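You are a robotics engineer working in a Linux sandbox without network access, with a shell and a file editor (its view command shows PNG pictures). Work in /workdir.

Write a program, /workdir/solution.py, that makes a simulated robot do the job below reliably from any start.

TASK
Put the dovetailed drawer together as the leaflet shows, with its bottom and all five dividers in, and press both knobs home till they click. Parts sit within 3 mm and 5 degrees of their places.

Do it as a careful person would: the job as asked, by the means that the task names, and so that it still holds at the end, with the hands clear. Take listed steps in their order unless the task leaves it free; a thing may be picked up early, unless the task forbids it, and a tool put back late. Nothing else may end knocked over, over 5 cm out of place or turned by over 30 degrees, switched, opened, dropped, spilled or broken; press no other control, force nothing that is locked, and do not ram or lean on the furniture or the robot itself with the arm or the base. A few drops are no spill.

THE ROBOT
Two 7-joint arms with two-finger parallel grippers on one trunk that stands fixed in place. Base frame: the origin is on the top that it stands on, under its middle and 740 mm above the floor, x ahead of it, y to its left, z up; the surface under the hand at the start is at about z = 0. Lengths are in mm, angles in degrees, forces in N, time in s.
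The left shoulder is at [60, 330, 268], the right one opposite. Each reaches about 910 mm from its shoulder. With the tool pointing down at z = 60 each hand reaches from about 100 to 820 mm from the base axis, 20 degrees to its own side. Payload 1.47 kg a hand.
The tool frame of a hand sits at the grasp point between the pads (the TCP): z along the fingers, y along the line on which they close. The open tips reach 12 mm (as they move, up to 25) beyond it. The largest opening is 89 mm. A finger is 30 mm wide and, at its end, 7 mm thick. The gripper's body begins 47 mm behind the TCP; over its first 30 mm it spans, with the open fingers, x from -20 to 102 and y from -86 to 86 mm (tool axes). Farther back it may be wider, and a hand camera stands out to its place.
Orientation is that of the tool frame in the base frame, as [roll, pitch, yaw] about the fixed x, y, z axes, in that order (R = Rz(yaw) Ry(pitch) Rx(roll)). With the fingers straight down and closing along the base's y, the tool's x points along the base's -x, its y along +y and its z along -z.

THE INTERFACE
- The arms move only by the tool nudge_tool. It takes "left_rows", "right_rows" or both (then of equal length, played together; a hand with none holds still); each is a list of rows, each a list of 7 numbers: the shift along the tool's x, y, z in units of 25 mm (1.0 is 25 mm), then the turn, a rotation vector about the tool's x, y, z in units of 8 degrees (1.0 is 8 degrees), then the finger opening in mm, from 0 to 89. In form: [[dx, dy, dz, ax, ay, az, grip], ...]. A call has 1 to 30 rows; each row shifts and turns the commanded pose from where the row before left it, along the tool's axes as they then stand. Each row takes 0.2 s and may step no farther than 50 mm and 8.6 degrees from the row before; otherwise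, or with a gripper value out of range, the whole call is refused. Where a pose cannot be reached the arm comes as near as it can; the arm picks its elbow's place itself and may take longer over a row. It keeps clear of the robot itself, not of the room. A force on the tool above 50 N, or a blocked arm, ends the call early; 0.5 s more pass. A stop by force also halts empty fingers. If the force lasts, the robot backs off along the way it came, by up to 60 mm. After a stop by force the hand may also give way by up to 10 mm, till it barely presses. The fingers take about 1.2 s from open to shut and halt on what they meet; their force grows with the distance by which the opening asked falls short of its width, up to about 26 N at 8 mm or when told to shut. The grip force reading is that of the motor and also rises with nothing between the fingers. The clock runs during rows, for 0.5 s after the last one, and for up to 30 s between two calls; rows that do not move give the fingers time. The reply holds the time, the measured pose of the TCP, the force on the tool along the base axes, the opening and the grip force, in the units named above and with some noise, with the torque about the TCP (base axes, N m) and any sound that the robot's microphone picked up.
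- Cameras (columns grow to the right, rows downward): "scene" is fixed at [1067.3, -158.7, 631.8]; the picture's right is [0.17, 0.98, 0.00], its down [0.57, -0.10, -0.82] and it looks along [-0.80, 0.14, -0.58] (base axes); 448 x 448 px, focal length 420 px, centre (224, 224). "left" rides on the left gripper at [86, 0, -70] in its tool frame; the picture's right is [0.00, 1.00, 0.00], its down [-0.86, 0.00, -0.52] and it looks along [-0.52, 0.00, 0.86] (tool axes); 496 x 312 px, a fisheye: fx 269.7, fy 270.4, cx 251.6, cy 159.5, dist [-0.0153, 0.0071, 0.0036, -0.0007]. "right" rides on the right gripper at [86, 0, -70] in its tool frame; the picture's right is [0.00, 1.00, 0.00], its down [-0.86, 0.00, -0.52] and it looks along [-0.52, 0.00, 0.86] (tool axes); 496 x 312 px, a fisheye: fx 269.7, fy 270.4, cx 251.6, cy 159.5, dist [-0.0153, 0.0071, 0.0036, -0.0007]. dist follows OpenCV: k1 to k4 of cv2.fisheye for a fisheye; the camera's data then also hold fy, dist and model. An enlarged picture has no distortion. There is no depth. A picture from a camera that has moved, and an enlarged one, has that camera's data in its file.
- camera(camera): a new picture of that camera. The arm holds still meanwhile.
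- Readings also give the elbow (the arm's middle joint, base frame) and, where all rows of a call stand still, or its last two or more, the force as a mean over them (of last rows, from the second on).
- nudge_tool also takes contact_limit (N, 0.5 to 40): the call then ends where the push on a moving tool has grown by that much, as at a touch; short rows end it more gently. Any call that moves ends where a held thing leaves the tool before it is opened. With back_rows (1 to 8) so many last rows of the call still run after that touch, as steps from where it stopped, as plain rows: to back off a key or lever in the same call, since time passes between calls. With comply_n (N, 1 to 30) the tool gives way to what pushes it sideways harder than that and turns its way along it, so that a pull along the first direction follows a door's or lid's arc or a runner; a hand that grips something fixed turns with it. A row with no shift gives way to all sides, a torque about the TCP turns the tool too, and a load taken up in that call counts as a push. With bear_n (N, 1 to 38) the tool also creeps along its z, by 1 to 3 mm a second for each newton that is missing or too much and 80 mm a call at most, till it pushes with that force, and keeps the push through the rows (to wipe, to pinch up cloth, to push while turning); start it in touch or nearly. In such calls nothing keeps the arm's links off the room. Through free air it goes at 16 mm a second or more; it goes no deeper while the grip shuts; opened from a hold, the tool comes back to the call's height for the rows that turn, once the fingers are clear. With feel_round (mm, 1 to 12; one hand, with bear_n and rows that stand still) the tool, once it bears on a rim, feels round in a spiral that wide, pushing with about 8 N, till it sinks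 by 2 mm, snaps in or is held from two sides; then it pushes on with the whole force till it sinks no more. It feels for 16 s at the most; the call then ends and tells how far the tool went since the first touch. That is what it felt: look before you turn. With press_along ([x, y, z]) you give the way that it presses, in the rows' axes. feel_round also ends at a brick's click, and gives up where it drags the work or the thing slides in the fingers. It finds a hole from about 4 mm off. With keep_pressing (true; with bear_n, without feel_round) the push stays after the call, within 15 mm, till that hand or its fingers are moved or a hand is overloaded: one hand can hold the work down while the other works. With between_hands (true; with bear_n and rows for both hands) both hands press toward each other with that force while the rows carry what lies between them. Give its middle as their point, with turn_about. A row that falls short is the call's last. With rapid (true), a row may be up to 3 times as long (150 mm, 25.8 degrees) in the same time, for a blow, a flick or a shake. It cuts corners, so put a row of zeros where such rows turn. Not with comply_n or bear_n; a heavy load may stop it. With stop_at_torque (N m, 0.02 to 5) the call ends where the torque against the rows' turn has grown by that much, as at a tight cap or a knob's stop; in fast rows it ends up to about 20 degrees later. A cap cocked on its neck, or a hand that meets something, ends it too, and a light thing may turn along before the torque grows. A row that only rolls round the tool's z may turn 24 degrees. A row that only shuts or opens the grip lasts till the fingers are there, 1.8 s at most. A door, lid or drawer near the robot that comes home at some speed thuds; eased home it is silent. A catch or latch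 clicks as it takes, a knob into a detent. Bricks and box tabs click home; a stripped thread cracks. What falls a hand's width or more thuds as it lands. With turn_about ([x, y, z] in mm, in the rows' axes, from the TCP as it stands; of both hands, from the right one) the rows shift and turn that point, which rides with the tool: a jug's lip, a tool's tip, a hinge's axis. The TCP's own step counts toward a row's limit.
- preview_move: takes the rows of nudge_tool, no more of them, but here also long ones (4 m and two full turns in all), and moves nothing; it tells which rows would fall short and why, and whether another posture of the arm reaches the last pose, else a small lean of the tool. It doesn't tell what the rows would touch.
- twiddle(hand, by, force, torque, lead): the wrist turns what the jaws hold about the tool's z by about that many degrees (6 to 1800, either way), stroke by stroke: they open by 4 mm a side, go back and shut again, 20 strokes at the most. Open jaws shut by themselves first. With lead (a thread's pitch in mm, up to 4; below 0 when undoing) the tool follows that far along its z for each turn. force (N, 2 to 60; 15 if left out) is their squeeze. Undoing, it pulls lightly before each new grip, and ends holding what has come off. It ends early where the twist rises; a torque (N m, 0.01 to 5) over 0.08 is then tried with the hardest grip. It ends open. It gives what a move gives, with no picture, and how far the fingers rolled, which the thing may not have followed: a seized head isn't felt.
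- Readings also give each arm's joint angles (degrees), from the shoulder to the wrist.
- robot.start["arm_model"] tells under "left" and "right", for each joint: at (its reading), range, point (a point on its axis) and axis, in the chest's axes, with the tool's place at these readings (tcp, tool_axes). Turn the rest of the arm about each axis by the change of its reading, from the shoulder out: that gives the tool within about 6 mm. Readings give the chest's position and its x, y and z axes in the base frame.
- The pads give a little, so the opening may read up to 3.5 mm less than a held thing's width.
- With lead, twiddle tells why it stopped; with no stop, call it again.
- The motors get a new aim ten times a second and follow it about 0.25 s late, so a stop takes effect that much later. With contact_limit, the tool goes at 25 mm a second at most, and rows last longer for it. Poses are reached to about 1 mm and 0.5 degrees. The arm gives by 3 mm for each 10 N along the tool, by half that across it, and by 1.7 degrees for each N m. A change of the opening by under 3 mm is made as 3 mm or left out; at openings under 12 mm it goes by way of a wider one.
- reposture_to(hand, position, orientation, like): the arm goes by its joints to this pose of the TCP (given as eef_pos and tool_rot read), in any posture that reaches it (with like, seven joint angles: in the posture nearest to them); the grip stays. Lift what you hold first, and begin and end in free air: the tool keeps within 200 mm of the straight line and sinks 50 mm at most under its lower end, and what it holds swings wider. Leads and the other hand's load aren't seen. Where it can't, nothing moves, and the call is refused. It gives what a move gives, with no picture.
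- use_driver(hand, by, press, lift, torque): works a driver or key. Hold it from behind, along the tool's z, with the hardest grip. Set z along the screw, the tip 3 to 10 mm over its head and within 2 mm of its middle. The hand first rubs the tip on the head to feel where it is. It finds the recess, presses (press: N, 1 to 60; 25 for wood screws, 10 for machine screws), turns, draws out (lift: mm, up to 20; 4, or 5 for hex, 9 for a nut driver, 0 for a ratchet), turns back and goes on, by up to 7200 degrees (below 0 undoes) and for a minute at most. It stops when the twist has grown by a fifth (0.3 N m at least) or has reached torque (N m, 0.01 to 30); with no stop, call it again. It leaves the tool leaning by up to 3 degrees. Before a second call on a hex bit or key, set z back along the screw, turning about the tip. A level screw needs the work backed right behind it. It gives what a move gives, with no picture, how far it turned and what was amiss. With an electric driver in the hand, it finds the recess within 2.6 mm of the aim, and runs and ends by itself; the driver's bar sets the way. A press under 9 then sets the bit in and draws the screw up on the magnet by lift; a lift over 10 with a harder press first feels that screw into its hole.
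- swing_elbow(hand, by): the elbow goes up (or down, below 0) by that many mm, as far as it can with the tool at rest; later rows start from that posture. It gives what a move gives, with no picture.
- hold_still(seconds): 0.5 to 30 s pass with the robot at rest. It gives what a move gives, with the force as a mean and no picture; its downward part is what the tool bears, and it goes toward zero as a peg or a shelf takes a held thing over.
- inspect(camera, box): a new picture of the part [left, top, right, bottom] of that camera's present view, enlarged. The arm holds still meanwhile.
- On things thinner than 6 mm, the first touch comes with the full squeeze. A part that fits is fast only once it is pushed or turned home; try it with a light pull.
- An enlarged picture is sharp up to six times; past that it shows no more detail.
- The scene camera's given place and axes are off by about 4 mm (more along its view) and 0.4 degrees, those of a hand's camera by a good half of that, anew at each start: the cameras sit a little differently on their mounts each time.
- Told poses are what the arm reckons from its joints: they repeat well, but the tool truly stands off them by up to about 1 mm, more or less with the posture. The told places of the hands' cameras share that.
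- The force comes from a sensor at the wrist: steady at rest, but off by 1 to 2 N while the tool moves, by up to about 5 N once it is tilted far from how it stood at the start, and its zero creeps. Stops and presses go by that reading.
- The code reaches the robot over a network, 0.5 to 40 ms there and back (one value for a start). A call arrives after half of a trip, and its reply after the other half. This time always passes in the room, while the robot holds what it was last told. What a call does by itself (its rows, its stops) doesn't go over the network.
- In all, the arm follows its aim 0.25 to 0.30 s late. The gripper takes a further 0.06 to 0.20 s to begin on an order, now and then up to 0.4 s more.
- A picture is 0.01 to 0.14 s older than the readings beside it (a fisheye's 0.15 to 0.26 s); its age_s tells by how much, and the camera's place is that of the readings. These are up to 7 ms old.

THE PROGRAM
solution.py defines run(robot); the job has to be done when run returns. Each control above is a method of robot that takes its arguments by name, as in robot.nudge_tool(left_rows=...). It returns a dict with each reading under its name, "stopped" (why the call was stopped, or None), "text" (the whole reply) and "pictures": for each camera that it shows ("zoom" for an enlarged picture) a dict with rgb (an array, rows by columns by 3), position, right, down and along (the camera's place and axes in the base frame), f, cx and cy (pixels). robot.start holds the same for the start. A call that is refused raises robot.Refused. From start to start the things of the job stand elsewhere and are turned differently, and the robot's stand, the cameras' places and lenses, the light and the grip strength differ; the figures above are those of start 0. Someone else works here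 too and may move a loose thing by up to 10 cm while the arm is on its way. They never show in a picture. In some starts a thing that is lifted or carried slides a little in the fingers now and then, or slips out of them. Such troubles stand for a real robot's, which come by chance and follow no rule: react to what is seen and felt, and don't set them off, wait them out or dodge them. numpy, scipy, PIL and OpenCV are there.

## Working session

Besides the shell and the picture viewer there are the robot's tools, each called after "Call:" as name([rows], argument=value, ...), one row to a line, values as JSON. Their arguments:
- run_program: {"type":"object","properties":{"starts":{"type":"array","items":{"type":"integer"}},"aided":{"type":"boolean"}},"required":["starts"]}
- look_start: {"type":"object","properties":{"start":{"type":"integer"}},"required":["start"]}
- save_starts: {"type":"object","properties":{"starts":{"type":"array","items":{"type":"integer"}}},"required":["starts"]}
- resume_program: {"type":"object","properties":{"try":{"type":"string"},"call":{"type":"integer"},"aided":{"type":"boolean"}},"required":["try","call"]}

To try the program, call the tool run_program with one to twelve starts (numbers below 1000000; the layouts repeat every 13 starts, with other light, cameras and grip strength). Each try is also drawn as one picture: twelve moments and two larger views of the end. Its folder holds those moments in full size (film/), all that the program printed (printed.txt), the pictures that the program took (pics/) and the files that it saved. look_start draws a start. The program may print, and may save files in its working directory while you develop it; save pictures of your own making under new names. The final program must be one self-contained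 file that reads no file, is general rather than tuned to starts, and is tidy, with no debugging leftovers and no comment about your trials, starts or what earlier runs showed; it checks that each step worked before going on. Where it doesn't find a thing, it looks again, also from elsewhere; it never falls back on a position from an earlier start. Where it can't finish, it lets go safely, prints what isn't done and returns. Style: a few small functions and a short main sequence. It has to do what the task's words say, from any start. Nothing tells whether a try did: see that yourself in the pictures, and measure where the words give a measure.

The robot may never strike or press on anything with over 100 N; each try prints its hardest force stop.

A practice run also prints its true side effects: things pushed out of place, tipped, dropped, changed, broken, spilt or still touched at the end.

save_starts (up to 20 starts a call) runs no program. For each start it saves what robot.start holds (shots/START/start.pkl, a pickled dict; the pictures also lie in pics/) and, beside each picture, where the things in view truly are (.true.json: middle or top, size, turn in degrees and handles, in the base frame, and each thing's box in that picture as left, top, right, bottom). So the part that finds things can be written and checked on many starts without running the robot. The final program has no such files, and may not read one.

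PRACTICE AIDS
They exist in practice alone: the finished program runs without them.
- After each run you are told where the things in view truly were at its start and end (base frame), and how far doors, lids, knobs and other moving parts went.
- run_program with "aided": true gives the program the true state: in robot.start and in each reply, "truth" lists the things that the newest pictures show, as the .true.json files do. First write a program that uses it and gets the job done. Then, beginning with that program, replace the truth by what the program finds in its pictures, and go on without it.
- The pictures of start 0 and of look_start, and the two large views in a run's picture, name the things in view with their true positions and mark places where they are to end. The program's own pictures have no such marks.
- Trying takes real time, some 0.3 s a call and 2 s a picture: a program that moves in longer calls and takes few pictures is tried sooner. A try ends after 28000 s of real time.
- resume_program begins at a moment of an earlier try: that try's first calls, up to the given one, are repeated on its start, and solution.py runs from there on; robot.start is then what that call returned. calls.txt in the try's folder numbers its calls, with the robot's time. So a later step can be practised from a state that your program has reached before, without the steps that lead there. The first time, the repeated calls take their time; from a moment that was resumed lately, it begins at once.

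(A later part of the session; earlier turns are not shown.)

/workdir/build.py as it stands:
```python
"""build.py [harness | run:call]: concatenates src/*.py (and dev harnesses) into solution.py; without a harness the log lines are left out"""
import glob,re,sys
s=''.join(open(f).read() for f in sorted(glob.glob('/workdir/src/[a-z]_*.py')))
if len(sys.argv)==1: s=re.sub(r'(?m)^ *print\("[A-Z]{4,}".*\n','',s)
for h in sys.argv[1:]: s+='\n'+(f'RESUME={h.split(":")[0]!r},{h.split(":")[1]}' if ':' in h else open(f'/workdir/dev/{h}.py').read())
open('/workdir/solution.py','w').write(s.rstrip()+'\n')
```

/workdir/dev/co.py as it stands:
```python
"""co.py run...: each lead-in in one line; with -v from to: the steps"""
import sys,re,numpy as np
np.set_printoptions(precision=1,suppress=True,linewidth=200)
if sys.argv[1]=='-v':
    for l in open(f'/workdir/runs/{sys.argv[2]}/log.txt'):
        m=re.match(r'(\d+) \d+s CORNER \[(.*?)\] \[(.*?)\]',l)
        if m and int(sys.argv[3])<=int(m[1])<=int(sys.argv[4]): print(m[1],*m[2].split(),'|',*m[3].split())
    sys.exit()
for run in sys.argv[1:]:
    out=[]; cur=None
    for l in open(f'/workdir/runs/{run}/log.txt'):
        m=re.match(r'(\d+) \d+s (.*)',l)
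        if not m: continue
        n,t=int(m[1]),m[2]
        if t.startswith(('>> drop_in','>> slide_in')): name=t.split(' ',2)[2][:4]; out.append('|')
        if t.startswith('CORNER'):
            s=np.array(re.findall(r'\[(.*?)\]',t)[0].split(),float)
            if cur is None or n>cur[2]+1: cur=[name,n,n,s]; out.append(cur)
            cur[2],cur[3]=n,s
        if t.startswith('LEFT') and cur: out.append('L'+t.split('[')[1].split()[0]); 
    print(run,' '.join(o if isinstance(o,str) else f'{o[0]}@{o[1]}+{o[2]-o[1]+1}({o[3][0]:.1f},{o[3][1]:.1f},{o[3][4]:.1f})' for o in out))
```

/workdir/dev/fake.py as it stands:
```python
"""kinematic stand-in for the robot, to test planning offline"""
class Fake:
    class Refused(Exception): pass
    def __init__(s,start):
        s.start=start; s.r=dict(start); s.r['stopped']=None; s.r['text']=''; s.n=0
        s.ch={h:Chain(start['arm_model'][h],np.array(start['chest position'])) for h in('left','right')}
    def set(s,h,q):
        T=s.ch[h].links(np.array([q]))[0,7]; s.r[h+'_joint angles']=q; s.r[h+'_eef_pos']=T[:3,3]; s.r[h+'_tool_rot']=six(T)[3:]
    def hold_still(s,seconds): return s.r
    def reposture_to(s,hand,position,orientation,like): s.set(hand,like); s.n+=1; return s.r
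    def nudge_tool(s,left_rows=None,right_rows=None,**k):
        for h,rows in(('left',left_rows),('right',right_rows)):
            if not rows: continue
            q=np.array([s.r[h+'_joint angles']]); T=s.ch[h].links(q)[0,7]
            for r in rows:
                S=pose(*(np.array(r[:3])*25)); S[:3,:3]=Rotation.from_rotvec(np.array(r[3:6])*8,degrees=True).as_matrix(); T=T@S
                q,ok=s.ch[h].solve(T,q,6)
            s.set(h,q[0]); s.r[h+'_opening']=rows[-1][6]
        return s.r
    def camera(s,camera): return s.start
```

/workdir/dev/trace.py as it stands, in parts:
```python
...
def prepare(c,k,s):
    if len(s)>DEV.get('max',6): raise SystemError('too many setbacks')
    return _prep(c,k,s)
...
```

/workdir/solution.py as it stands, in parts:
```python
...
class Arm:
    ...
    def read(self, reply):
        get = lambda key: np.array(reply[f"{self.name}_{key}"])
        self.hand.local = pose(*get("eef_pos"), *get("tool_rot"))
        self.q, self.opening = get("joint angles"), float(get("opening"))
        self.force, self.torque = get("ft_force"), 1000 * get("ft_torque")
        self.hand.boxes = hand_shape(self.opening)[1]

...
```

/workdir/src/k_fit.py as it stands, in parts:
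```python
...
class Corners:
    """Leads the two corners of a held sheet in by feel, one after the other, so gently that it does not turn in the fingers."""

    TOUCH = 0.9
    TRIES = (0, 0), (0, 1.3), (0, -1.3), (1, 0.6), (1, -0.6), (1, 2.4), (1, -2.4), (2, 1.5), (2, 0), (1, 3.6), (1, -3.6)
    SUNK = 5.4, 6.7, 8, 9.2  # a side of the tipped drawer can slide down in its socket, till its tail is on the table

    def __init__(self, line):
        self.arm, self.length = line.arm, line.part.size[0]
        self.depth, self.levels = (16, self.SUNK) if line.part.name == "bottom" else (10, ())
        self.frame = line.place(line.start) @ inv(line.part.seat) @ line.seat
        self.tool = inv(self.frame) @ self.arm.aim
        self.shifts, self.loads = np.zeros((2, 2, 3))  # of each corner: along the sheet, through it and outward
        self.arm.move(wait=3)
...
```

```bash
cd /workdir; python3 dev/co.py -v 045_start141 500 700;  grep -a "LEFT\|tilt\|lim5" runs/045_start141/log.txt | cut -c1-160 | tail -22; python3 build.py trace; (timeout 500 python3 dev/smoke.py 58 > /tmp/s58 2>&1 &  timeout 500 python3 dev/smoke.py 61 > /tmp/s61 2>&1; wait; tail -8 /tmp/s58 /tmp/s61)
```

```text
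616 -3.2 0.6 -16. -3.2 1.2 -2. | 0.1 0.8 -0. 0.1 0.2 -0.3
617 -2.2 0.6 -16. -2.2 0.6 -2. | 0.2 0.7 0.1 0.2 0.2 -0.5
618 -2.2 0.6 -16. -2.2 0.6 -2. | 0.2 0.7 0.1 0.2 0.2 -0.5
619 -2.2 0.6 -16. -2.2 0.6 -2. | 0.2 0.7 0.2 0.2 0.2 -0.6
620 -2.2 0.6 -16. -2.2 0.6 -2. | 0.2 0.7 0.2 0.2 0.2 -0.6
621 -2.2 0.6 -16. -2.2 0.6 -2. | 0.2 0.8 0.2 0.2 0.2 -0.6
622 -2.2 0.6 -16. -2.2 0.6 -2. | 0.2 0.7 0.5 0.2 0.3 -0.7
623 -3.2 0.6 -16. -3.2 5.4 -2. | 0.3 0.6 0.8 0.3 0.3 -1.
624 -3.2 0.6 -16. -3.2 5.4 -3. | 0.1 0.5 0.2 0.1 0.1 -0.6
625 -3.2 0.6 -16. -3.2 5.4 -4. | 0.1 0.5 0.3 0.1 0.1 -0.6
626 -3.2 0.6 -16. -3.2 5.4 -5. | -0.1 0.5 -0.1 -0.1 0.1 1.4
627 -3.2 0.6 -16. -3.2 5.4 -2.5 | -0.1 0.6 -0.5 -0.1 0.2 0.3
628 -3.2 0.6 -16. -3.2 6.7 -2.5 | -0.1 0.6 -0.5 -0.1 0.2 0.3
629 -3.2 0.6 -16. -3.2 6.7 -3.5 | -0. 0.6 -0.1 -0. 0.2 0.
630 -3.2 0.6 -16. -3.2 6.7 -4.5 | 0. 0.7 -0. 0. -0.1 1.
631 -3.2 0.6 -16. -3.2 6.7 -2. | 0.1 0.6 0. 0.1 0.1 -0.4
632 -3.2 0.6 -16. -3.2 8. -2. | 0. 0.7 -0.1 0. 0. 0.
633 -3.2 0.6 -16. -3.2 8. -3. | -0. 0.7 -0. -0. 0.1 -0.
634 -3.2 0.6 -16. -3.2 8. -4. | -0.1 0.5 -0.5 -0.1 -0.2 1.2
635 -3.2 0.6 -16. -3.2 8. -5. | -0.2 0.8 -0.2 -0.2 0. 1.7
636 -3.2 0.6 -16. -3.2 8. -2.5 | -0. 0.6 0. -0. 0.2 0.
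637 -3.2 0.6 -16. -3.2 9.2 -2.5 | -0. 0.6 0. -0. 0.2 -0.
638 -3.2 0.6 -16. -3.2 9.2 -3.5 | 0. 0.6 0.3 0. 0.2 0.1
639 -3.2 0.6 -16. -3.2 9.2 -4.5 | 0. 0.7 0.1 0. 0.2 0.
640 -3.2 0.6 -16. -3.2 9.2 -5.5 | 0. 0.6 0.2 0. 0.1 0.
641 -3.2 0.6 -16. -3.2 9.2 -6.5 | -0. 0.6 0.2 -0. 0.1 0.3
642 -3.2 0.6 -16. -3.2 9.2 -7.5 | 0.1 0.7 0.5 0.1 0.2 -0.2
643 -3.2 0.6 -16. -3.2 9.2 -8.5 | 0. 0.8 0.1 0. 0.3 0.
644 -3.2 0.6 -16. -3.2 9.2 -9.5 | 0. 0.7 0.1 0. 0.2 0.
645 -3.2 0.6 -16. -3.2 9.2 -10.5 | -0.1 0.8 -0.2 -0.1 0.3 0.4
646 -3.2 0.6 -16. -3.2 9.2 -11.5 | -0.1 0.7 0.1 -0.1 0.3 0.2
647 -3.2 0.6 -16. -3.2 9.2 -12.5 | 0. 0.7 -0.2 0. -0. 0.3
648 -3.2 0.6 -16. -3.2 9.2 -13.5 | -0.1 0.6 -0.6 -0.1 0. 0.5
649 -3.2 0.6 -16. -3.2 9.2 -14.5 | -0. 0.6 0.2 -0. -0. 0.2
650 -3.2 0.6 -16. -3.2 9.2 -15.5 | 0. 0.6 -0.2 0. 0.2 0.1
651 -3.2 0.6 -16. -3.2 9.2 -16.5 | 0.1 0.6 0.5 0.1 0.1 -0.2
652 -3.2 0.6 -16.5 -3.2 7.5 -16.5 | 0.2 0.6 0.8 0.2 0.1 -0.3
653 -3.2 0.6 -16.5 -3.2 6.1 -16.5 | 0. 0.6 0.2 0. 0.2 -0.1
654 -3.2 0.6 -16.5 -3.2 5. -16.5 | 0.1 0.7 0.2 0.1 0.3 -0.1
655 -3.2 0.6 -16.5 -3.2 4.1 -16.5 | 0. 0.7 -0.2 0. 0.2 -0.1
656 -3.2 0.6 -16.5 -3.2 3.4 -16.5 | 0.1 0.4 0.2 0.1 0.2 0.1
657 -3.2 0.6 -16.5 -3.2 2.9 -16.5 | 0.1 0.5 0.2 0.1 0.3 0.1
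658 -2.5 0.8 -16.5 -2.5 3. -16.5 | 0.1 0.5 0.2 0.1 0.4 0.
659 -1.8 1. -16.5 -1.8 3.1 -16.5 | -0.1 0.7 -0.2 -0.1 0.9 0.3
660 -1.3 1.3 -16.5 -1.3 3.5 -16.5 | -0. 0.4 -0.1 -0. 0.3 0.
661 -0.9 1.5 -16.5 -0.9 3.6 -16.5 | -0.1 0.5 -0.2 -0.1 0.3 -0.
662 1138s    nudge l n30 lim5 pos [355.7  75.2 166.5] rot [128.4   0.5  -0.3] F [ 0.8  1.5 -1. ] M [0.32, 0.02, -0.17] o 5.2 q [ 30 -16  -9 155  73  48 -35]   
663 1144s    nudge l n30 lim5 pos [355.6  47.1 143.9] rot [128.3   0.5  -0.3] F [ 0.5  1.3 -0.6] M [0.31, -0.03, -0.07] o 5.2 q [ 33 -10  -6 153  82  44 -40]   
664 1151s    nudge l n30 lim5 pos [355.4  19.1 121.6] rot [128.3   0.5  -0.2] F [ 1.1  1.  -0.3] M [0.3, -0.03, -0.03] o 4.8 q [ 36  -3  -4 150  90  42 -46]   
665 1156s    nudge l n28 lim5 pos [356.1  -1.  106.7] rot [128.2   0.2  -0.1] F [ 1.5  0.9 -0.5] M [0.32, -0.17, -0.03] o 5.2 q [ 37   2  -2 148  96  41 -49] st
672 1158s        front 0.97 err [-1.4 -0.6  0.3] yaw 0.4 tilt 129
672 1158s        left side 0.73 err [-0.9  1.7  2.7] yaw 0.3 tilt 39
672 1158s        right side 0.81 err [-0.1  1.1  1.9] yaw -0.2 tilt 39
672 1158s        bottom 0.95 err [-1.9  0.3  3.1] yaw 0.1 tilt 39
672 1158s        front 0.96 err [-1.5 -0.7  0.3] yaw 0.1 tilt 129
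672 1158s        left side 0.47 err [-0.5  0.8  3. ] yaw -0.7 tilt 39
672 1158s        right side 0.80 err [-0.5  1.2  1.5] yaw -0.2 tilt 39
672 1158s        bottom 0.91 err [-0.4  0.3  1.8] yaw 0.3 tilt 39
672 1158s LEFT bottom [4.3 2.7] 2.9tail: option used in invalid context -- 8
```

```bash
cd /workdir; for s in 58 61; do echo $s; tail -n 8 /tmp/s$s; done; sed -i 's/SUNK = 5.4, 6.7, 8, 9.2 /SUNK = 5.4, 6.8, 8.2, 9.6 /' src/k_fit.py; cat dev/smoke.py | head -60
```

```text
58
homes [148. 573.] [ 303. -418.] knob:0ll front:0ll left side:0ll right sid:1rr bottom:1rr back:0rr long divi:0rr long divi:0rr short div:27rr short div:27rr short div:27rr knob:3ll knob:300 knob:1ll Setback: the fingers have missed the knob. @977
ENDED 977 SystemError('too many setbacks')
calls 977 t 0.0
58 site [340. -36.   0.   0.  -0. 180.] 112s
61
homes [148. 573.] [ 148. -573.] front:0ll left side:0ll right sid:1ll bottom:1ll back:0rr long divi:0ll long divi:0rr short div:27rr short div:27rr short div:27rr knob:4rr knob:3rr The drawer is together, and both knobs are home.
calls 988 t 0.0
61 site [ 340. -144.    0.    0.   -0.    0.] 115s
"""smoke.py start: runs the built solution against a kinematic stand-in, with the stock taken from the cache"""
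import os,sys; os.environ['OPENBLAS_NUM_THREADS']='1'
S=int(sys.argv[1]); os.makedirs(f'/tmp/smoke{S}',exist_ok=True); os.chdir(f'/tmp/smoke{S}')
import pickle
exec(compile(open('/workdir/solution.py').read(),'/workdir/solution.py','exec'))
exec(open('/workdir/dev/fake.py').read())
import glob; D=f'/workdir/runs/014_start{S}' if S<39 else sorted(d for d in glob.glob(f"/workdir/runs/*_start{S}") if glob.glob(d+'/ground*.pkl'))[0]; st=pickle.load(open(D+'/start.pkl','rb'))
class F(Fake):
    def nudge_tool(s,left_rows=None,right_rows=None,**k):
        c=DEV['cell']; s.r['stopped']=None; s.r['text']=''; s.r['heard']=''
        for arm,rows in zip(c.arms,(left_rows,right_rows)):
            if not rows: continue
            if k.get('contact_limit')==3 and len(rows)>10:
                rows=rows[:-9]; s.r['stopped']='touch'
            if k.get('contact_limit',0)>20: s.r['heard']='snap'; s.r['stopped']='touch'; rows=rows[:-12]
            Fake.nudge_tool(s,**{arm.name+'_rows':rows})
            T=pose(*s.r[arm.name+'_eef_pos'],*s.r[arm.name+'_tool_rot']); tip=apply(T,(0,0,20))
            for p in c.parts:
                if p.name!='rack' and any(((apply(inv(p.world()),tip)>lo-5)&(apply(inv(p.world()),tip)<hi+5)).all() for lo,hi in p.boxes): s.r[arm.name+'_opening']=max(rows[-1][6],span(p,inv(p.world())@T))
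            if arm.held: s.r[arm.name+'_opening']=max(rows[-1][6],span(arm.held,inv(arm.held.local)) if arm.held.size else 18)
        return s.r
    def hold_still(s,seconds): s.r['stopped']=None; return s.r
    def reposture_to(s,**k): s.r['stopped']=None; return Fake.reposture_to(s,**k)
    def camera(s,camera):
        a=[a for a in DEV['cell'].arms if a.name==camera][0]; T=a.hand.local@a.mount
        p=dict(s.start['pictures'][camera],position=T[:3,3],right=T[:3,0],down=T[:3,1],along=T[:3,2]); return dict(pictures={camera:p,'zoom':p})
    def inspect(s,camera,box): return s.camera(camera)
def take_stock(c,kit):
    A={a.name:a for a in c.arms}; c.parts=kit.parts
    if S<39:
        c.views=[View(p,A[h].camera,{A[n].hand:T for n,T in H.items()}) for p,h,H in pickle.load(open(D+'/views.pkl','rb'))]
        for v in c.views: v.prepare([c.stand]+[a.hand for a in c.arms],[(p[:3],p[3]) for a in c.arms for p in a.tubes[:4]])
        for p,T in zip(kit.parts+[a.camera for a in c.arms],pickle.load(open(f'/tmp/stock_014_{S}.pkl','rb'))):
            if p is not kit.bottom: p.local=T
        c.ground=Ground(c.room,c.views,kit.parts)
    else:
        Z=pickle.load(open(min(glob.glob(D+'/state_*.pkl'),key=lambda f:int(f.split('_')[-1][:-4])),'rb'))
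        for b,(T,p,pv,bx) in zip(kit.parts,Z["bodies"]):
            if b is not kit.bottom: b.local,b.pivot=T,pv
        c.ground.__dict__.update({k:v.astype(float) if v.dtype==np.float32 else v for k,v in pickle.load(open(min(glob.glob(D+'/ground*.pkl'),key=lambda f:(len(f),f)),'rb')).items()})
    c.choose_homes()
    builtins.print('homes',*[a.chain.links(a.home[None])[0,7,:2,3].round() for a in c.arms],end=' ')
    for a in c.arms: c.robot.r.set(a.name,a.home); a.read(c.robot.r.r); a.aim=a.hand.local
def _fit(views,bodies,free,search=0,shown=None): return {b:np.ones(50,bool) for b in (shown or [b for b in bodies if any(b.rides(f) for f in free) and len(b.points)])}
_bw=best_way
def best_way(cell,kit,site,part,bodies,picks):
    w=_bw(cell,kit,site,part,bodies,picks)
    if DEV.get('on') and DEV.get('site'): builtins.print(f'{part.name[:9]}:{w.cost:.0f}{w.picker.name[0] if w.arm else ""}{w.arm.name[0] if w.arm else ""}',end=' ')
    return w
_cs=choose_site
def choose_site(*a): DEV['site']=0; r=_cs(*a); DEV['site']=1; return r
DEV['max']=0
_w=_Cell.watch
def watch(s,arm,*a): _w(s,arm,*a); builtins.print('' if arm.other.watching else 'NOWATCH',end='')
_Cell.watch=watch
CASES=[]
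_r2=Arm.route
def route2(s,goal,attempt=0):
    if not attempt and DEV.get('on'):
        c=DEV['cell']; B=everything()
```

```bash
cd /workdir; sed -i "s/DEV.get('max',6)/DEV.get('max',8)/" dev/trace.py; python3 build.py trace; python3 -m pyflakes solution.py 2>/dev/null | head; python3 -c "import ast;ast.parse(open('/workdir/solution.py').read())"; cp -r src /tmp/src_v13
```

```text
(no output)
```

Call:
run_program(starts=[144,145,146,147,148,149,150,151,152,153,154,155])

```text
start 144: the program ran to its end; ended at 1862 s after 1293 calls; force stops 0; side effects: none; picture: runs/046_start144/film.png
truly, at the start (base frame, mm): oak drawer front middle [238.0, -87.0, 31.0], turned -92.0 degrees; left drawer side middle [412.0, -253.0, 31.0], turned -73.0 degrees; right drawer side middle [355.0, -348.0, 31.0], turned -97.0 degrees; drawer back middle [290.0, -400.0, 25.0], turned 5.0 degrees; plywood drawer bottom middle [396.0, 201.0, 84.0], turned -61.0 degrees; long divider middle [336.0, 168.0, 32.0], turned -61.0 degrees; long divider middle [368.0, 186.0, 32.0], turned -61.0 degrees; short divider middle [242.0, 116.0, 32.0], turned -61.0 degrees; short divider middle [273.0, 134.0, 32.0], turned -61.0 degrees; short divider middle [305.0, 151.0, 32.0], turned -61.0 degrees; walnut knob middle [109.0, -159.0, 10.0], turned -50.0 degrees; walnut knob middle [302.0, -193.0, 10.0], turned -59.0 degrees; divider rack middle [320.0, 160.0, 13.0], turned -61.0 degrees; dovetailed drawer leaflet middle [625.0, -190.0, 133.0], turned -95.0 degrees; cup hinge middle [445.0, 347.0, 38.0], turned -99.0 degrees; knob block middle [235.0, -320.0, 8.0], turned -90.0 degrees
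truly, at the end (base frame, mm): oak drawer front middle [380.0, -112.0, 31.0], turned -2.0 degrees; left drawer side middle [284.0, -33.0, 31.0], turned -1.0 degrees; right drawer side middle [480.0, -38.0, 31.0], turned -1.0 degrees; drawer back middle [383.0, 20.0, 37.0], turned 178.0 degrees; plywood drawer bottom middle [382.0, -32.0, 10.0], turned 178.0 degrees; long divider middle [382.0, -25.0, 32.0], turned -2.0 degrees; long divider middle [382.0, -64.0, 32.0], turned 178.0 degrees; short divider middle [428.0, -46.0, 32.0], turned 89.0 degrees; short divider middle [337.0, -43.0, 32.0], turned 89.0 degrees; short divider middle [382.0, -44.0, 32.0], turned 89.0 degrees; walnut knob middle [332.0, -127.0, 35.0], turned -2.0 degrees; walnut knob middle [428.0, -129.0, 35.0], turned -2.0 degrees
truly, parts that move: way bar (green end pushed in: it drives in; red: o slides from -5 (shut) to 5 (open) mm: 5 at the start, 5 to 5 on the way, 5 at the end; electric cross screwdriver shaft turns from 0 (shut) to 360 (open) degrees: -0 at the start, -0 to -0 on the way, -0 at the end
The drawer is together, and both knobs are home.
calls 1290 t 1861.8

start 145: the program ran to its end; ended at 1808 s after 1275 calls; force stops 0; side effects: none; picture: runs/046_start145/film.png
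truly, at the start (base frame, mm): oak drawer front middle [200.0, -56.0, 31.0], turned -70.0 degrees; left drawer side middle [297.0, -239.0, 31.0], turned -102.0 degrees; right drawer side middle [342.0, -307.0, 31.0], turned -89.0 degrees; drawer back middle [287.0, -359.0, 25.0], turned 5.0 degrees; plywood drawer bottom middle [394.0, 169.0, 84.0], turned -123.0 degrees; long divider middle [336.0, 206.0, 32.0], turned -123.0 degrees; long divider middle [366.0, 187.0, 32.0], turned -123.0 degrees; short divider middle [245.0, 265.0, 32.0], turned -123.0 degrees; short divider middle [275.0, 245.0, 32.0], turned -123.0 degrees; short divider middle [306.0, 226.0, 32.0], turned -123.0 degrees; walnut knob middle [104.0, -68.0, 10.0], turned -131.0 degrees; walnut knob middle [313.0, -175.0, 10.0], turned -42.0 degrees; dovetailed drawer leaflet middle [571.0, -179.0, 133.0], turned -90.0 degrees; divider rack middle [321.0, 216.0, 13.0], turned -123.0 degrees; knob block middle [185.0, -270.0, 8.0], turned -90.0 degrees; cup hinge middle [395.0, 397.0, 38.0], turned -99.0 degrees
truly, at the end (base frame, mm): oak drawer front middle [325.0, -40.0, 31.0], turned 179.0 degrees; left drawer side middle [422.0, -118.0, 31.0], turned 179.0 degrees; right drawer side middle [226.0, -116.0, 31.0], turned 179.0 degrees; drawer back middle [323.0, -173.0, 37.0], turned -1.0 degrees; plywood drawer bottom middle [324.0, -121.0, 10.0], turned 179.0 degrees; long divider middle [324.0, -128.0, 32.0], turned -1.0 degrees; long divider middle [324.0, -88.0, 32.0], turned -1.0 degrees; short divider middle [279.0, -107.0, 32.0], turned -91.0 degrees; short divider middle [370.0, -109.0, 32.0], turned -91.0 degrees; short divider middle [324.0, -108.0, 32.0], turned -91.0 degrees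; walnut knob middle [277.0, -24.0, 35.0], turned -1.0 degrees; walnut knob middle [373.0, -25.0, 35.0], turned 179.0 degrees
The drawer is together, and both knobs are home.
calls 1275 t 1808.1

start 146: the program ran to its end; ended at 2162 s after 1458 calls; force stops 0; side effects: none; picture: runs/046_start146/film.png
truly, at the start (base frame, mm): oak drawer front middle [205.0, -61.0, 31.0], turned -73.0 degrees; left drawer side middle [331.0, -222.0, 31.0], turned -93.0 degrees; right drawer side middle [331.0, -276.0, 31.0], turned -85.0 degrees; drawer back middle [247.0, -353.0, 25.0], turned -1.0 degrees; plywood drawer bottom middle [339.0, 183.0, 84.0], turned -122.0 degrees; long divider middle [281.0, 220.0, 32.0], turned -122.0 degrees; long divider middle [311.0, 201.0, 32.0], turned -122.0 degrees; short divider middle [190.0, 278.0, 32.0], turned -122.0 degrees; short divider middle [220.0, 259.0, 32.0], turned -122.0 degrees; short divider middle [250.0, 239.0, 32.0], turned -122.0 degrees; walnut knob middle [464.0, -389.0, 10.0], turned 160.0 degrees; walnut knob middle [89.0, -166.0, 10.0], turned -68.0 degrees; dovetailed drawer leaflet middle [548.0, -75.0, 133.0], turned -98.0 degrees; divider rack middle [266.0, 230.0, 13.0], turned -122.0 degrees; knob block middle [185.0, -270.0, 8.0], turned -90.0 degrees; cup hinge middle [395.0, 397.0, 38.0], turned -99.0 degrees
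truly, at the end (base frame, mm): oak drawer front middle [300.0, 28.0, 31.0], turned 180.0 degrees; left drawer side middle [398.0, -49.0, 31.0], turned 180.0 degrees; right drawer side middle [202.0, -49.0, 31.0], turned 180.0 degrees; drawer back middle [299.0, -105.0, 37.0], turned 180.0 degrees; plywood drawer bottom middle [300.0, -53.0, 10.0], turned 180.0 degrees; long divider middle [300.0, -60.0, 32.0], turned 0.0 degrees; long divider middle [300.0, -20.0, 32.0], turned 0.0 degrees; short divider middle [255.0, -40.0, 32.0], turned -90.0 degrees; short divider middle [345.0, -40.0, 32.0], turned -90.0 degrees; short divider middle [299.0, -40.0, 32.0], turned -90.0 degrees; walnut knob middle [348.0, 44.0, 35.0], turned 0.0 degrees; walnut knob middle [252.0, 44.0, 35.0], turned 0.0 degrees
Setback: the front has slipped out of the right hand. @145
The drawer is together, and both knobs are home.
calls 1452 t 2161.9

start 147: the program ran to its end; ended at 1811 s after 1284 calls; force stops 0; side effects: none; picture: runs/046_start147/film.png
truly, at the start (base frame, mm): oak drawer front middle [147.0, -53.0, 31.0], turned -102.0 degrees; left drawer side middle [320.0, -261.0, 31.0], turned -92.0 degrees; right drawer side middle [278.0, -196.0, 31.0], turned -89.0 degrees; drawer back middle [348.0, -336.0, 25.0], turned -6.0 degrees; plywood drawer bottom middle [472.0, 229.0, 84.0], turned -71.0 degrees; long divider middle [407.0, 207.0, 32.0], turned -71.0 degrees; long divider middle [441.0, 218.0, 32.0], turned -71.0 degrees; short divider middle [305.0, 172.0, 32.0], turned -71.0 degrees; short divider middle [339.0, 183.0, 32.0], turned -71.0 degrees; short divider middle [373.0, 195.0, 32.0], turned -71.0 degrees; walnut knob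 middle [420.0, -91.0, 10.0], turned 104.0 degrees; walnut knob middle [220.0, -136.0, 10.0], turned -44.0 degrees; dovetailed drawer leaflet middle [568.0, -114.0, 133.0], turned -92.0 degrees; divider rack middle [390.0, 201.0, 13.0], turned -71.0 degrees; cup hinge middle [395.0, 397.0, 38.0], turned -99.0 degrees; knob block middle [185.0, -270.0, 8.0], turned -90.0 degrees
truly, at the end (base frame, mm): oak drawer front middle [340.0, -58.0, 31.0], turned -1.0 degrees; left drawer side middle [243.0, 20.0, 31.0], turned -1.0 degrees; right drawer side middle [439.0, 17.0, 31.0], turned -1.0 degrees; drawer back middle [342.0, 75.0, 37.0], turned 179.0 degrees; plywood drawer bottom middle [341.0, 22.0, 10.0], turned 179.0 degrees; long divider middle [341.0, 29.0, 32.0], turned 179.0 degrees; long divider middle [341.0, -10.0, 32.0], turned -1.0 degrees; short divider middle [387.0, 9.0, 32.0], turned 89.0 degrees; short divider middle [295.0, 10.0, 32.0], turned -91.0 degrees; short divider middle [341.0, 9.0, 32.0], turned 90.0 degrees; walnut knob middle [292.0, -73.0, 35.0], turned -1.0 degrees; walnut knob middle [388.0, -75.0, 35.0], turned -1.0 degrees
The drawer is together, and both knobs are home.
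calls 1284 t 1810.9

start 148: the program ran to its end; ended at 2079 s after 1391 calls; force stops 0; side effects: none; picture: runs/046_start148/film.png
truly, at the start (base frame, mm): oak drawer front middle [204.0, -128.0, 31.0], turned -80.0 degrees; left drawer side middle [350.0, -330.0, 31.0], turned -79.0 degrees; right drawer side middle [376.0, -221.0, 31.0], turned -111.0 degrees; drawer back middle [406.0, -378.0, 25.0], turned 2.0 degrees; plywood drawer bottom middle [385.0, 187.0, 84.0], turned -60.0 degrees; long divider middle [325.0, 152.0, 32.0], turned -60.0 degrees; long divider middle [356.0, 170.0, 32.0], turned -60.0 degrees; short divider middle [232.0, 97.0, 32.0], turned -60.0 degrees; short divider middle [263.0, 115.0, 32.0], turned -60.0 degrees; short divider middle [294.0, 134.0, 32.0], turned -60.0 degrees; walnut knob middle [462.0, -427.0, 10.0], turned -131.0 degrees; walnut knob middle [157.0, -290.0, 10.0], turned 137.0 degrees; knob block middle [235.0, -320.0, 8.0], turned -90.0 degrees; divider rack middle [310.0, 143.0, 13.0], turned -60.0 degrees; dovetailed drawer leaflet middle [585.0, -60.0, 133.0], turned -91.0 degrees; cup hinge middle [365.0, 347.0, 38.0], turned -78.0 degrees
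truly, at the end (base frame, mm): oak drawer front middle [336.0, -136.0, 31.0], turned -2.0 degrees; left drawer side middle [241.0, -56.0, 31.0], turned -2.0 degrees; right drawer side middle [437.0, -63.0, 31.0], turned -2.0 degrees; drawer back middle [341.0, -4.0, 37.0], turned 178.0 degrees; plywood drawer bottom middle [340.0, -56.0, 10.0], turned -2.0 degrees; long divider middle [340.0, -49.0, 32.0], turned -2.0 degrees; long divider middle [338.0, -88.0, 32.0], turned -2.0 degrees; short divider middle [385.0, -71.0, 32.0], turned -92.0 degrees; short divider middle [293.0, -67.0, 32.0], turned -92.0 degrees; short divider middle [339.0, -69.0, 32.0], turned 88.0 degrees; walnut knob middle [384.0, -154.0, 35.0], turned 178.0 degrees; walnut knob middle [288.0, -150.0, 35.0], turned 178.0 degrees
truly, parts that move: way bar (green end pushed in: it drives in; red: o slides from -5 (shut) to 5 (open) mm: 5 at the start, 5 to 5 on the way, 5 at the end; electric cross screwdriver shaft turns from 0 (shut) to 360 (open) degrees: -0 at the start, -0 to -0 on the way, -0 at the end
Setback: the fingers meet something on their way to the knob. @1103
The drawer is together, and both knobs are home.
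calls 1391 t 2079.4

start 149: the program ran to its end; ended at 2120 s after 1418 calls; force stops 0; side effects: none; picture: runs/046_start149/film.png
truly, at the start (base frame, mm): oak drawer front middle [230.0, -92.0, 31.0], turned -96.0 degrees; left drawer side middle [339.0, -268.0, 31.0], turned -119.0 degrees; right drawer side middle [327.0, -346.0, 31.0], turned -81.0 degrees; drawer back middle [364.0, -425.0, 25.0], turned -6.0 degrees; plywood drawer bottom middle [428.0, 205.0, 84.0], turned -67.0 degrees; long divider middle [365.0, 179.0, 32.0], turned -67.0 degrees; long divider middle [398.0, 193.0, 32.0], turned -67.0 degrees; short divider middle [265.0, 138.0, 32.0], turned -67.0 degrees; short divider middle [298.0, 151.0, 32.0], turned -67.0 degrees; short divider middle [331.0, 165.0, 32.0], turned -67.0 degrees; walnut knob middle [430.0, -52.0, 10.0], turned 93.0 degrees; walnut knob middle [100.0, -423.0, 10.0], turned -39.0 degrees; dovetailed drawer leaflet middle [596.0, -125.0, 133.0], turned -91.0 degrees; knob block middle [185.0, -320.0, 8.0], turned -90.0 degrees; divider rack middle [348.0, 172.0, 13.0], turned -67.0 degrees; cup hinge middle [395.0, 347.0, 38.0], turned -99.0 degrees
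truly, at the end (base frame, mm): oak drawer front middle [343.0, -39.0, 31.0], turned 179.0 degrees; left drawer side middle [439.0, -118.0, 31.0], turned 179.0 degrees; right drawer side middle [243.0, -114.0, 31.0], turned 179.0 degrees; drawer back middle [340.0, -171.0, 37.0], turned 179.0 degrees; plywood drawer bottom middle [341.0, -119.0, 10.0], turned 179.0 degrees; long divider middle [342.0, -126.0, 32.0], turned -1.0 degrees; long divider middle [342.0, -87.0, 32.0], turned -1.0 degrees; short divider middle [297.0, -106.0, 32.0], turned -90.0 degrees; short divider middle [387.0, -108.0, 32.0], turned -91.0 degrees; short divider middle [341.0, -107.0, 32.0], turned -91.0 degrees; walnut knob middle [391.0, -24.0, 35.0], turned 179.0 degrees; walnut knob middle [295.0, -22.0, 35.0], turned 179.0 degrees
truly, parts that move: way bar (green end pushed in: it drives in; red: o slides from -5 (shut) to 5 (open) mm: 5 at the start, 5 to 5 on the way, 5 at the end
Setback: the hand meets something on its way to the knob. @1221
The drawer is together, and both knobs are home.
calls 1418 t 2119.9

start 150: the program ran to its end; ended at 1854 s after 1298 calls; force stops 0; side effects: none; picture: runs/046_start150/film.png
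truly, at the start (base frame, mm): oak drawer front middle [150.0, -67.0, 31.0], turned -82.0 degrees; left drawer side middle [297.0, -222.0, 31.0], turned -88.0 degrees; right drawer side middle [317.0, -267.0, 31.0], turned -94.0 degrees; drawer back middle [322.0, -318.0, 25.0], turned -7.0 degrees; plywood drawer bottom middle [340.0, 220.0, 84.0], turned -95.0 degrees; long divider middle [271.0, 225.0, 32.0], turned -95.0 degrees; long divider middle [307.0, 222.0, 32.0], turned -95.0 degrees; short divider middle [164.0, 235.0, 32.0], turned -95.0 degrees; short divider middle [200.0, 232.0, 32.0], turned -95.0 degrees; short divider middle [235.0, 228.0, 32.0], turned -95.0 degrees; walnut knob middle [37.0, -220.0, 10.0], turned -127.0 degrees; walnut knob middle [270.0, -172.0, 10.0], turned -58.0 degrees; dovetailed drawer leaflet middle [557.0, -163.0, 133.0], turned -91.0 degrees; divider rack middle [253.0, 227.0, 13.0], turned -95.0 degrees; knob block middle [185.0, -270.0, 8.0], turned -90.0 degrees; cup hinge middle [395.0, 397.0, 38.0], turned -99.0 degrees
truly, at the end (base frame, mm): oak drawer front middle [324.0, 13.0, 31.0], turned 180.0 degrees; left drawer side middle [421.0, -64.0, 31.0], turned 180.0 degrees; right drawer side middle [225.0, -63.0, 31.0], turned 180.0 degrees; drawer back middle [323.0, -119.0, 37.0], turned 0.0 degrees; plywood drawer bottom middle [323.0, -67.0, 10.0], turned 180.0 degrees; long divider middle [324.0, -74.0, 32.0], turned 0.0 degrees; long divider middle [324.0, -35.0, 32.0], turned 0.0 degrees; short divider middle [279.0, -54.0, 32.0], turned 90.0 degrees; short divider middle [369.0, -55.0, 32.0], turned 90.0 degrees; short divider middle [324.0, -55.0, 32.0], turned 90.0 degrees; walnut knob middle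 [276.0, 29.0, 35.0], turned 180.0 degrees; walnut knob middle [372.0, 29.0, 35.0], turned 0.0 degrees
The drawer is together, and both knobs are home.
calls 1292 t 1853.7

start 151: the program ran to its end; ended at 1844 s after 1279 calls; force stops 0; side effects: none; picture: runs/046_start151/film.png
truly, at the start (base frame, mm): oak drawer front middle [292.0, 240.0, 31.0], turned 38.0 degrees; left drawer side middle [239.0, 344.0, 31.0], turned 71.0 degrees; right drawer side middle [340.0, 490.0, 31.0], turned 35.0 degrees; drawer back middle [399.0, 526.0, 25.0], turned 143.0 degrees; plywood drawer bottom middle [12.0, 185.0, 84.0], turned 52.0 degrees; long divider middle [66.0, 142.0, 32.0], turned 52.0 degrees; long divider middle [38.0, 164.0, 32.0], turned 52.0 degrees; short divider middle [151.0, 75.0, 32.0], turned 52.0 degrees; short divider middle [123.0, 97.0, 32.0], turned 52.0 degrees; short divider middle [94.0, 120.0, 32.0], turned 52.0 degrees; walnut knob middle [175.0, 271.0, 10.0], turned -129.0 degrees; walnut knob middle [127.0, 424.0, 10.0], turned 33.0 degrees; knob block middle [414.0, 392.0, 8.0], turned 45.0 degrees; dovetailed drawer leaflet middle [46.0, 582.0, 133.0], turned 42.0 degrees
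truly, at the end (base frame, mm): oak drawer front middle [362.0, 81.0, 31.0], turned 2.0 degrees; left drawer side middle [262.0, 154.0, 31.0], turned 2.0 degrees; right drawer side middle [458.0, 161.0, 31.0], turned 2.0 degrees; drawer back middle [358.0, 213.0, 37.0], turned -178.0 degrees; plywood drawer bottom middle [360.0, 161.0, 10.0], turned -178.0 degrees; long divider middle [359.0, 168.0, 32.0], turned -178.0 degrees; long divider middle [361.0, 129.0, 32.0], turned -178.0 degrees; short divider middle [406.0, 150.0, 32.0], turned -88.0 degrees; short divider middle [315.0, 147.0, 32.0], turned -88.0 degrees; short divider middle [360.0, 148.0, 32.0], turned 92.0 degrees; walnut knob middle [411.0, 67.0, 35.0], turned 2.0 degrees; walnut knob middle [315.0, 63.0, 35.0], turned -178.0 degrees; dovetailed drawer leaflet middle [46.0, 582.0, 133.0], turned 42.0 degrees
The drawer is together, and both knobs are home.
calls 1272 t 1843.7

start 152: the program ran to its end; ended at 1675 s after 1204 calls; force stops 0; side effects: none; picture: runs/046_start152/film.png
truly, at the start (base frame, mm): oak drawer front middle [179.0, -53.0, 31.0], turned -67.0 degrees; left drawer side middle [314.0, -213.0, 31.0], turned -78.0 degrees; right drawer side middle [368.0, -271.0, 31.0], turned -85.0 degrees; drawer back middle [330.0, -378.0, 25.0], turned 6.0 degrees; plywood drawer bottom middle [426.0, 214.0, 84.0], turned -80.0 degrees; long divider middle [358.0, 202.0, 32.0], turned -80.0 degrees; long divider middle [393.0, 208.0, 32.0], turned -80.0 degrees; short divider middle [252.0, 183.0, 32.0], turned -80.0 degrees; short divider middle [287.0, 189.0, 32.0], turned -80.0 degrees; short divider middle [323.0, 195.0, 32.0], turned -80.0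 degrees; walnut knob middle [275.0, 30.0, 10.0], turned -97.0 degrees; walnut knob middle [365.0, 60.0, 10.0], turned -161.0 degrees; divider rack middle [340.0, 199.0, 13.0], turned -80.0 degrees; dovetailed drawer leaflet middle [581.0, -95.0, 133.0], turned -88.0 degrees; cup hinge middle [315.0, 397.0, 38.0], turned -78.0 degrees; cup hinge middle [395.0, 397.0, 38.0], turned -99.0 degrees
truly, at the end (base frame, mm): oak drawer front middle [338.0, -138.0, 31.0], turned -2.0 degrees; left drawer side middle [242.0, -59.0, 31.0], turned -2.0 degrees; right drawer side middle [438.0, -65.0, 31.0], turned -2.0 degrees; drawer back middle [342.0, -6.0, 37.0], turned 178.0 degrees; plywood drawer bottom middle [341.0, -58.0, 10.0], turned -2.0 degrees; long divider middle [340.0, -51.0, 32.0], turned 178.0 degrees; long divider middle [340.0, -90.0, 32.0], turned 178.0 degrees; short divider middle [385.0, -72.0, 32.0], turned 88.0 degrees; short divider middle [294.0, -69.0, 32.0], turned 88.0 degrees; short divider middle [340.0, -70.0, 32.0], turned -91.0 degrees; walnut knob middle [290.0, -153.0, 35.0], turned 178.0 degrees; walnut knob middle [386.0, -156.0, 35.0], turned -2.0 degrees
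The drawer is together, and both knobs are home.
calls 1204 t 1675.0

start 153: the program ran to its end; ended at 1781 s after 1227 calls; force stops 0; side effects: none; picture: runs/046_start153/film.png
truly, at the start (base frame, mm): oak drawer front middle [236.0, -123.0, 31.0], turned -68.0 degrees; left drawer side middle [398.0, -252.0, 31.0], turned -73.0 degrees; right drawer side middle [396.0, -348.0, 31.0], turned -89.0 degrees; drawer back middle [407.0, -412.0, 25.0], turned -10.0 degrees; plywood drawer bottom middle [352.0, 201.0, 84.0], turned -64.0 degrees; long divider middle [291.0, 171.0, 32.0], turned -64.0 degrees; long divider middle [323.0, 187.0, 32.0], turned -64.0 degrees; short divider middle [194.0, 123.0, 32.0], turned -64.0 degrees; short divider middle [226.0, 139.0, 32.0], turned -64.0 degrees; short divider middle [258.0, 155.0, 32.0], turned -64.0 degrees; walnut knob middle [371.0, -163.0, 10.0], turned 0.0 degrees; walnut knob middle [452.0, -189.0, 10.0], turned -121.0 degrees; knob block middle [235.0, -320.0, 8.0], turned -90.0 degrees; divider rack middle [274.0, 163.0, 13.0], turned -64.0 degrees; dovetailed drawer leaflet middle [626.0, -186.0, 133.0], turned -90.0 degrees
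truly, at the end (base frame, mm): oak drawer front middle [385.0, 14.0, 31.0], turned -179.0 degrees; left drawer side middle [483.0, -62.0, 31.0], turned -180.0 degrees; right drawer side middle [287.0, -64.0, 31.0], turned -179.0 degrees; drawer back middle [386.0, -118.0, 37.0], turned 1.0 degrees; plywood drawer bottom middle [385.0, -67.0, 10.0], turned -179.0 degrees; long divider middle [386.0, -73.0, 32.0], turned 1.0 degrees; long divider middle [385.0, -34.0, 32.0], turned -180.0 degrees; short divider middle [340.0, -54.0, 32.0], turned 91.0 degrees; short divider middle [431.0, -53.0, 32.0], turned -89.0 degrees; short divider middle [385.0, -54.0, 32.0], turned -89.0 degrees; walnut knob middle [337.0, 29.0, 35.0], turned -179.0 degrees; walnut knob middle [433.0, 30.0, 35.0], turned 1.0 degrees
truly, parts that move: way bar (green end pushed in: it drives in; red: o slides from -5 (shut) to 5 (open) mm: 5 at the start, 5 to 5 on the way, 5 at the end; electric cross screwdriver shaft turns from 0 (shut) to 360 (open) degrees: -0 at the start, -0 to -0 on the way, -0 at the end
The drawer is together, and both knobs are home.
calls 1227 t 1781.4

start 154: the program ran to its end; ended at 4993 s after 2561 calls; force stops 0; side effects: dr knob on the floor; picture: runs/046_start154/film.png
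truly, at the start (base frame, mm): oak drawer front middle [208.0, -66.0, 31.0], turned -103.0 degrees; left drawer side middle [366.0, -177.0, 31.0], turned -84.0 degrees; right drawer side middle [349.0, -274.0, 31.0], turned -89.0 degrees; drawer back middle [278.0, -359.0, 25.0], turned 2.0 degrees; plywood drawer bottom middle [379.0, 160.0, 84.0], turned -99.0 degrees; long divider middle [311.0, 171.0, 32.0], turned -99.0 degrees; long divider middle [347.0, 165.0, 32.0], turned -99.0 degrees; short divider middle [204.0, 187.0, 32.0], turned -99.0 degrees; short divider middle [240.0, 182.0, 32.0], turned -99.0 degrees; short divider middle [275.0, 176.0, 32.0], turned -99.0 degrees; walnut knob middle [93.0, -186.0, 10.0], turned -166.0 degrees; walnut knob middle [120.0, -95.0, 10.0], turned -164.0 degrees; divider rack middle [293.0, 174.0, 13.0], turned -99.0 degrees; dovetailed drawer leaflet middle [555.0, -149.0, 133.0], turned -90.0 degrees; cup hinge middle [395.0, 397.0, 38.0], turned -99.0 degrees; cup hinge middle [315.0, 397.0, 38.0], turned -78.0 degrees
truly, at the end (base frame, mm): oak drawer front middle [318.0, -109.0, 31.0], turned -1.0 degrees; left drawer side middle [221.0, -31.0, 31.0], turned 0.0 degrees; right drawer side middle [417.0, -33.0, 31.0], turned -1.0 degrees; drawer back middle [319.0, 24.0, 37.0], turned 179.0 degrees; plywood drawer bottom middle [320.0, -28.0, 10.0], turned -1.0 degrees; long divider middle [319.0, -21.0, 32.0], turned -1.0 degrees; long divider middle [319.0, -61.0, 32.0], turned -1.0 degrees; short divider middle [365.0, -41.0, 32.0], turned -90.0 degrees; short divider middle [274.0, -41.0, 32.0], turned 90.0 degrees; short divider middle [319.0, -41.0, 32.0], turned -90.0 degrees; walnut knob middle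 [270.0, -124.0, 35.0], turned 179.0 degrees; screw block middle [145.0, 615.0, 8.0], turned -90.0 degrees; hinge cover middle [170.0, 397.0, 5.0], turned -95.0 degrees; hinge cover middle [232.0, 397.0, 5.0], turned -84.0 degrees; laminated door panel middle [305.0, 615.0, 9.0], turned -90.0 degrees; cup hinge middle [315.0, 397.0, 38.0], turned -78.0 degrees
truly, parts that move: way bar (green end pushed in: it drives in; red: o slides from -5 (shut) to 5 (open) mm: 5 at the start, 5 to 5 on the way, 5 at the end; electric cross screwdriver shaft turns from 0 (shut) to 360 (open) degrees: -0 at the start, -0 to -0 on the way, -0 at the end
Setback: the knob has slipped out of the right hand. @1180
Setback: the knob is not to be seen. @1364
Setback: the knob is not to be seen. @1540
Setback: the knob is not to be seen. @1704
Setback: the knob is not to be seen. @1881
Setback: the knob is not to be seen. @2058
Setback: the knob is not to be seen. @2228
Setback: the knob is not to be seen. @2392
Setback: the knob is not to be seen. @2558
ENDED 2558 SystemError('too many setbacks')
calls 2558 t 4992.4

start 155: the program ran to its end; ended at 1718 s after 1221 calls; force stops 0; side effects: none; picture: runs/046_start155/film.png
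truly, at the start (base frame, mm): oak drawer front middle [142.0, -50.0, 31.0], turned -92.0 degrees; left drawer side middle [247.0, -152.0, 31.0], turned -123.0 degrees; right drawer side middle [318.0, -271.0, 31.0], turned -85.0 degrees; drawer back middle [331.0, -320.0, 25.0], turned 0.0 degrees; plywood drawer bottom middle [364.0, 192.0, 84.0], turned -117.0 degrees; long divider middle [303.0, 224.0, 32.0], turned -117.0 degrees; long divider middle [335.0, 207.0, 32.0], turned -117.0 degrees; short divider middle [207.0, 273.0, 32.0], turned -117.0 degrees; short divider middle [239.0, 257.0, 32.0], turned -117.0 degrees; short divider middle [271.0, 240.0, 32.0], turned -117.0 degrees; walnut knob middle [202.0, 89.0, 10.0], turned 85.0 degrees; walnut knob middle [414.0, -384.0, 10.0], turned 82.0 degrees; divider rack middle [287.0, 232.0, 13.0], turned -117.0 degrees; dovetailed drawer leaflet middle [573.0, -94.0, 133.0], turned -93.0 degrees; cup hinge middle [395.0, 397.0, 38.0], turned -99.0 degrees; cup hinge middle [315.0, 397.0, 38.0], turned -78.0 degrees
truly, at the end (base frame, mm): oak drawer front middle [342.0, -56.0, 31.0], turned -1.0 degrees; left drawer side middle [245.0, 22.0, 31.0], turned -1.0 degrees; right drawer side middle [441.0, 19.0, 31.0], turned -1.0 degrees; drawer back middle [344.0, 77.0, 37.0], turned 179.0 degrees; plywood drawer bottom middle [343.0, 25.0, 10.0], turned 179.0 degrees; long divider middle [344.0, 31.0, 32.0], turned -1.0 degrees; long divider middle [343.0, -9.0, 32.0], turned 179.0 degrees; short divider middle [389.0, 11.0, 32.0], turned -91.0 degrees; short divider middle [298.0, 12.0, 32.0], turned -91.0 degrees; short divider middle [344.0, 11.0, 32.0], turned -91.0 degrees; walnut knob middle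 [294.0, -71.0, 35.0], turned 179.0 degrees; walnut knob middle [390.0, -73.0, 35.0], turned 179.0 degrees
The drawer is together, and both knobs are home.
calls 1218 t 1718.1
```

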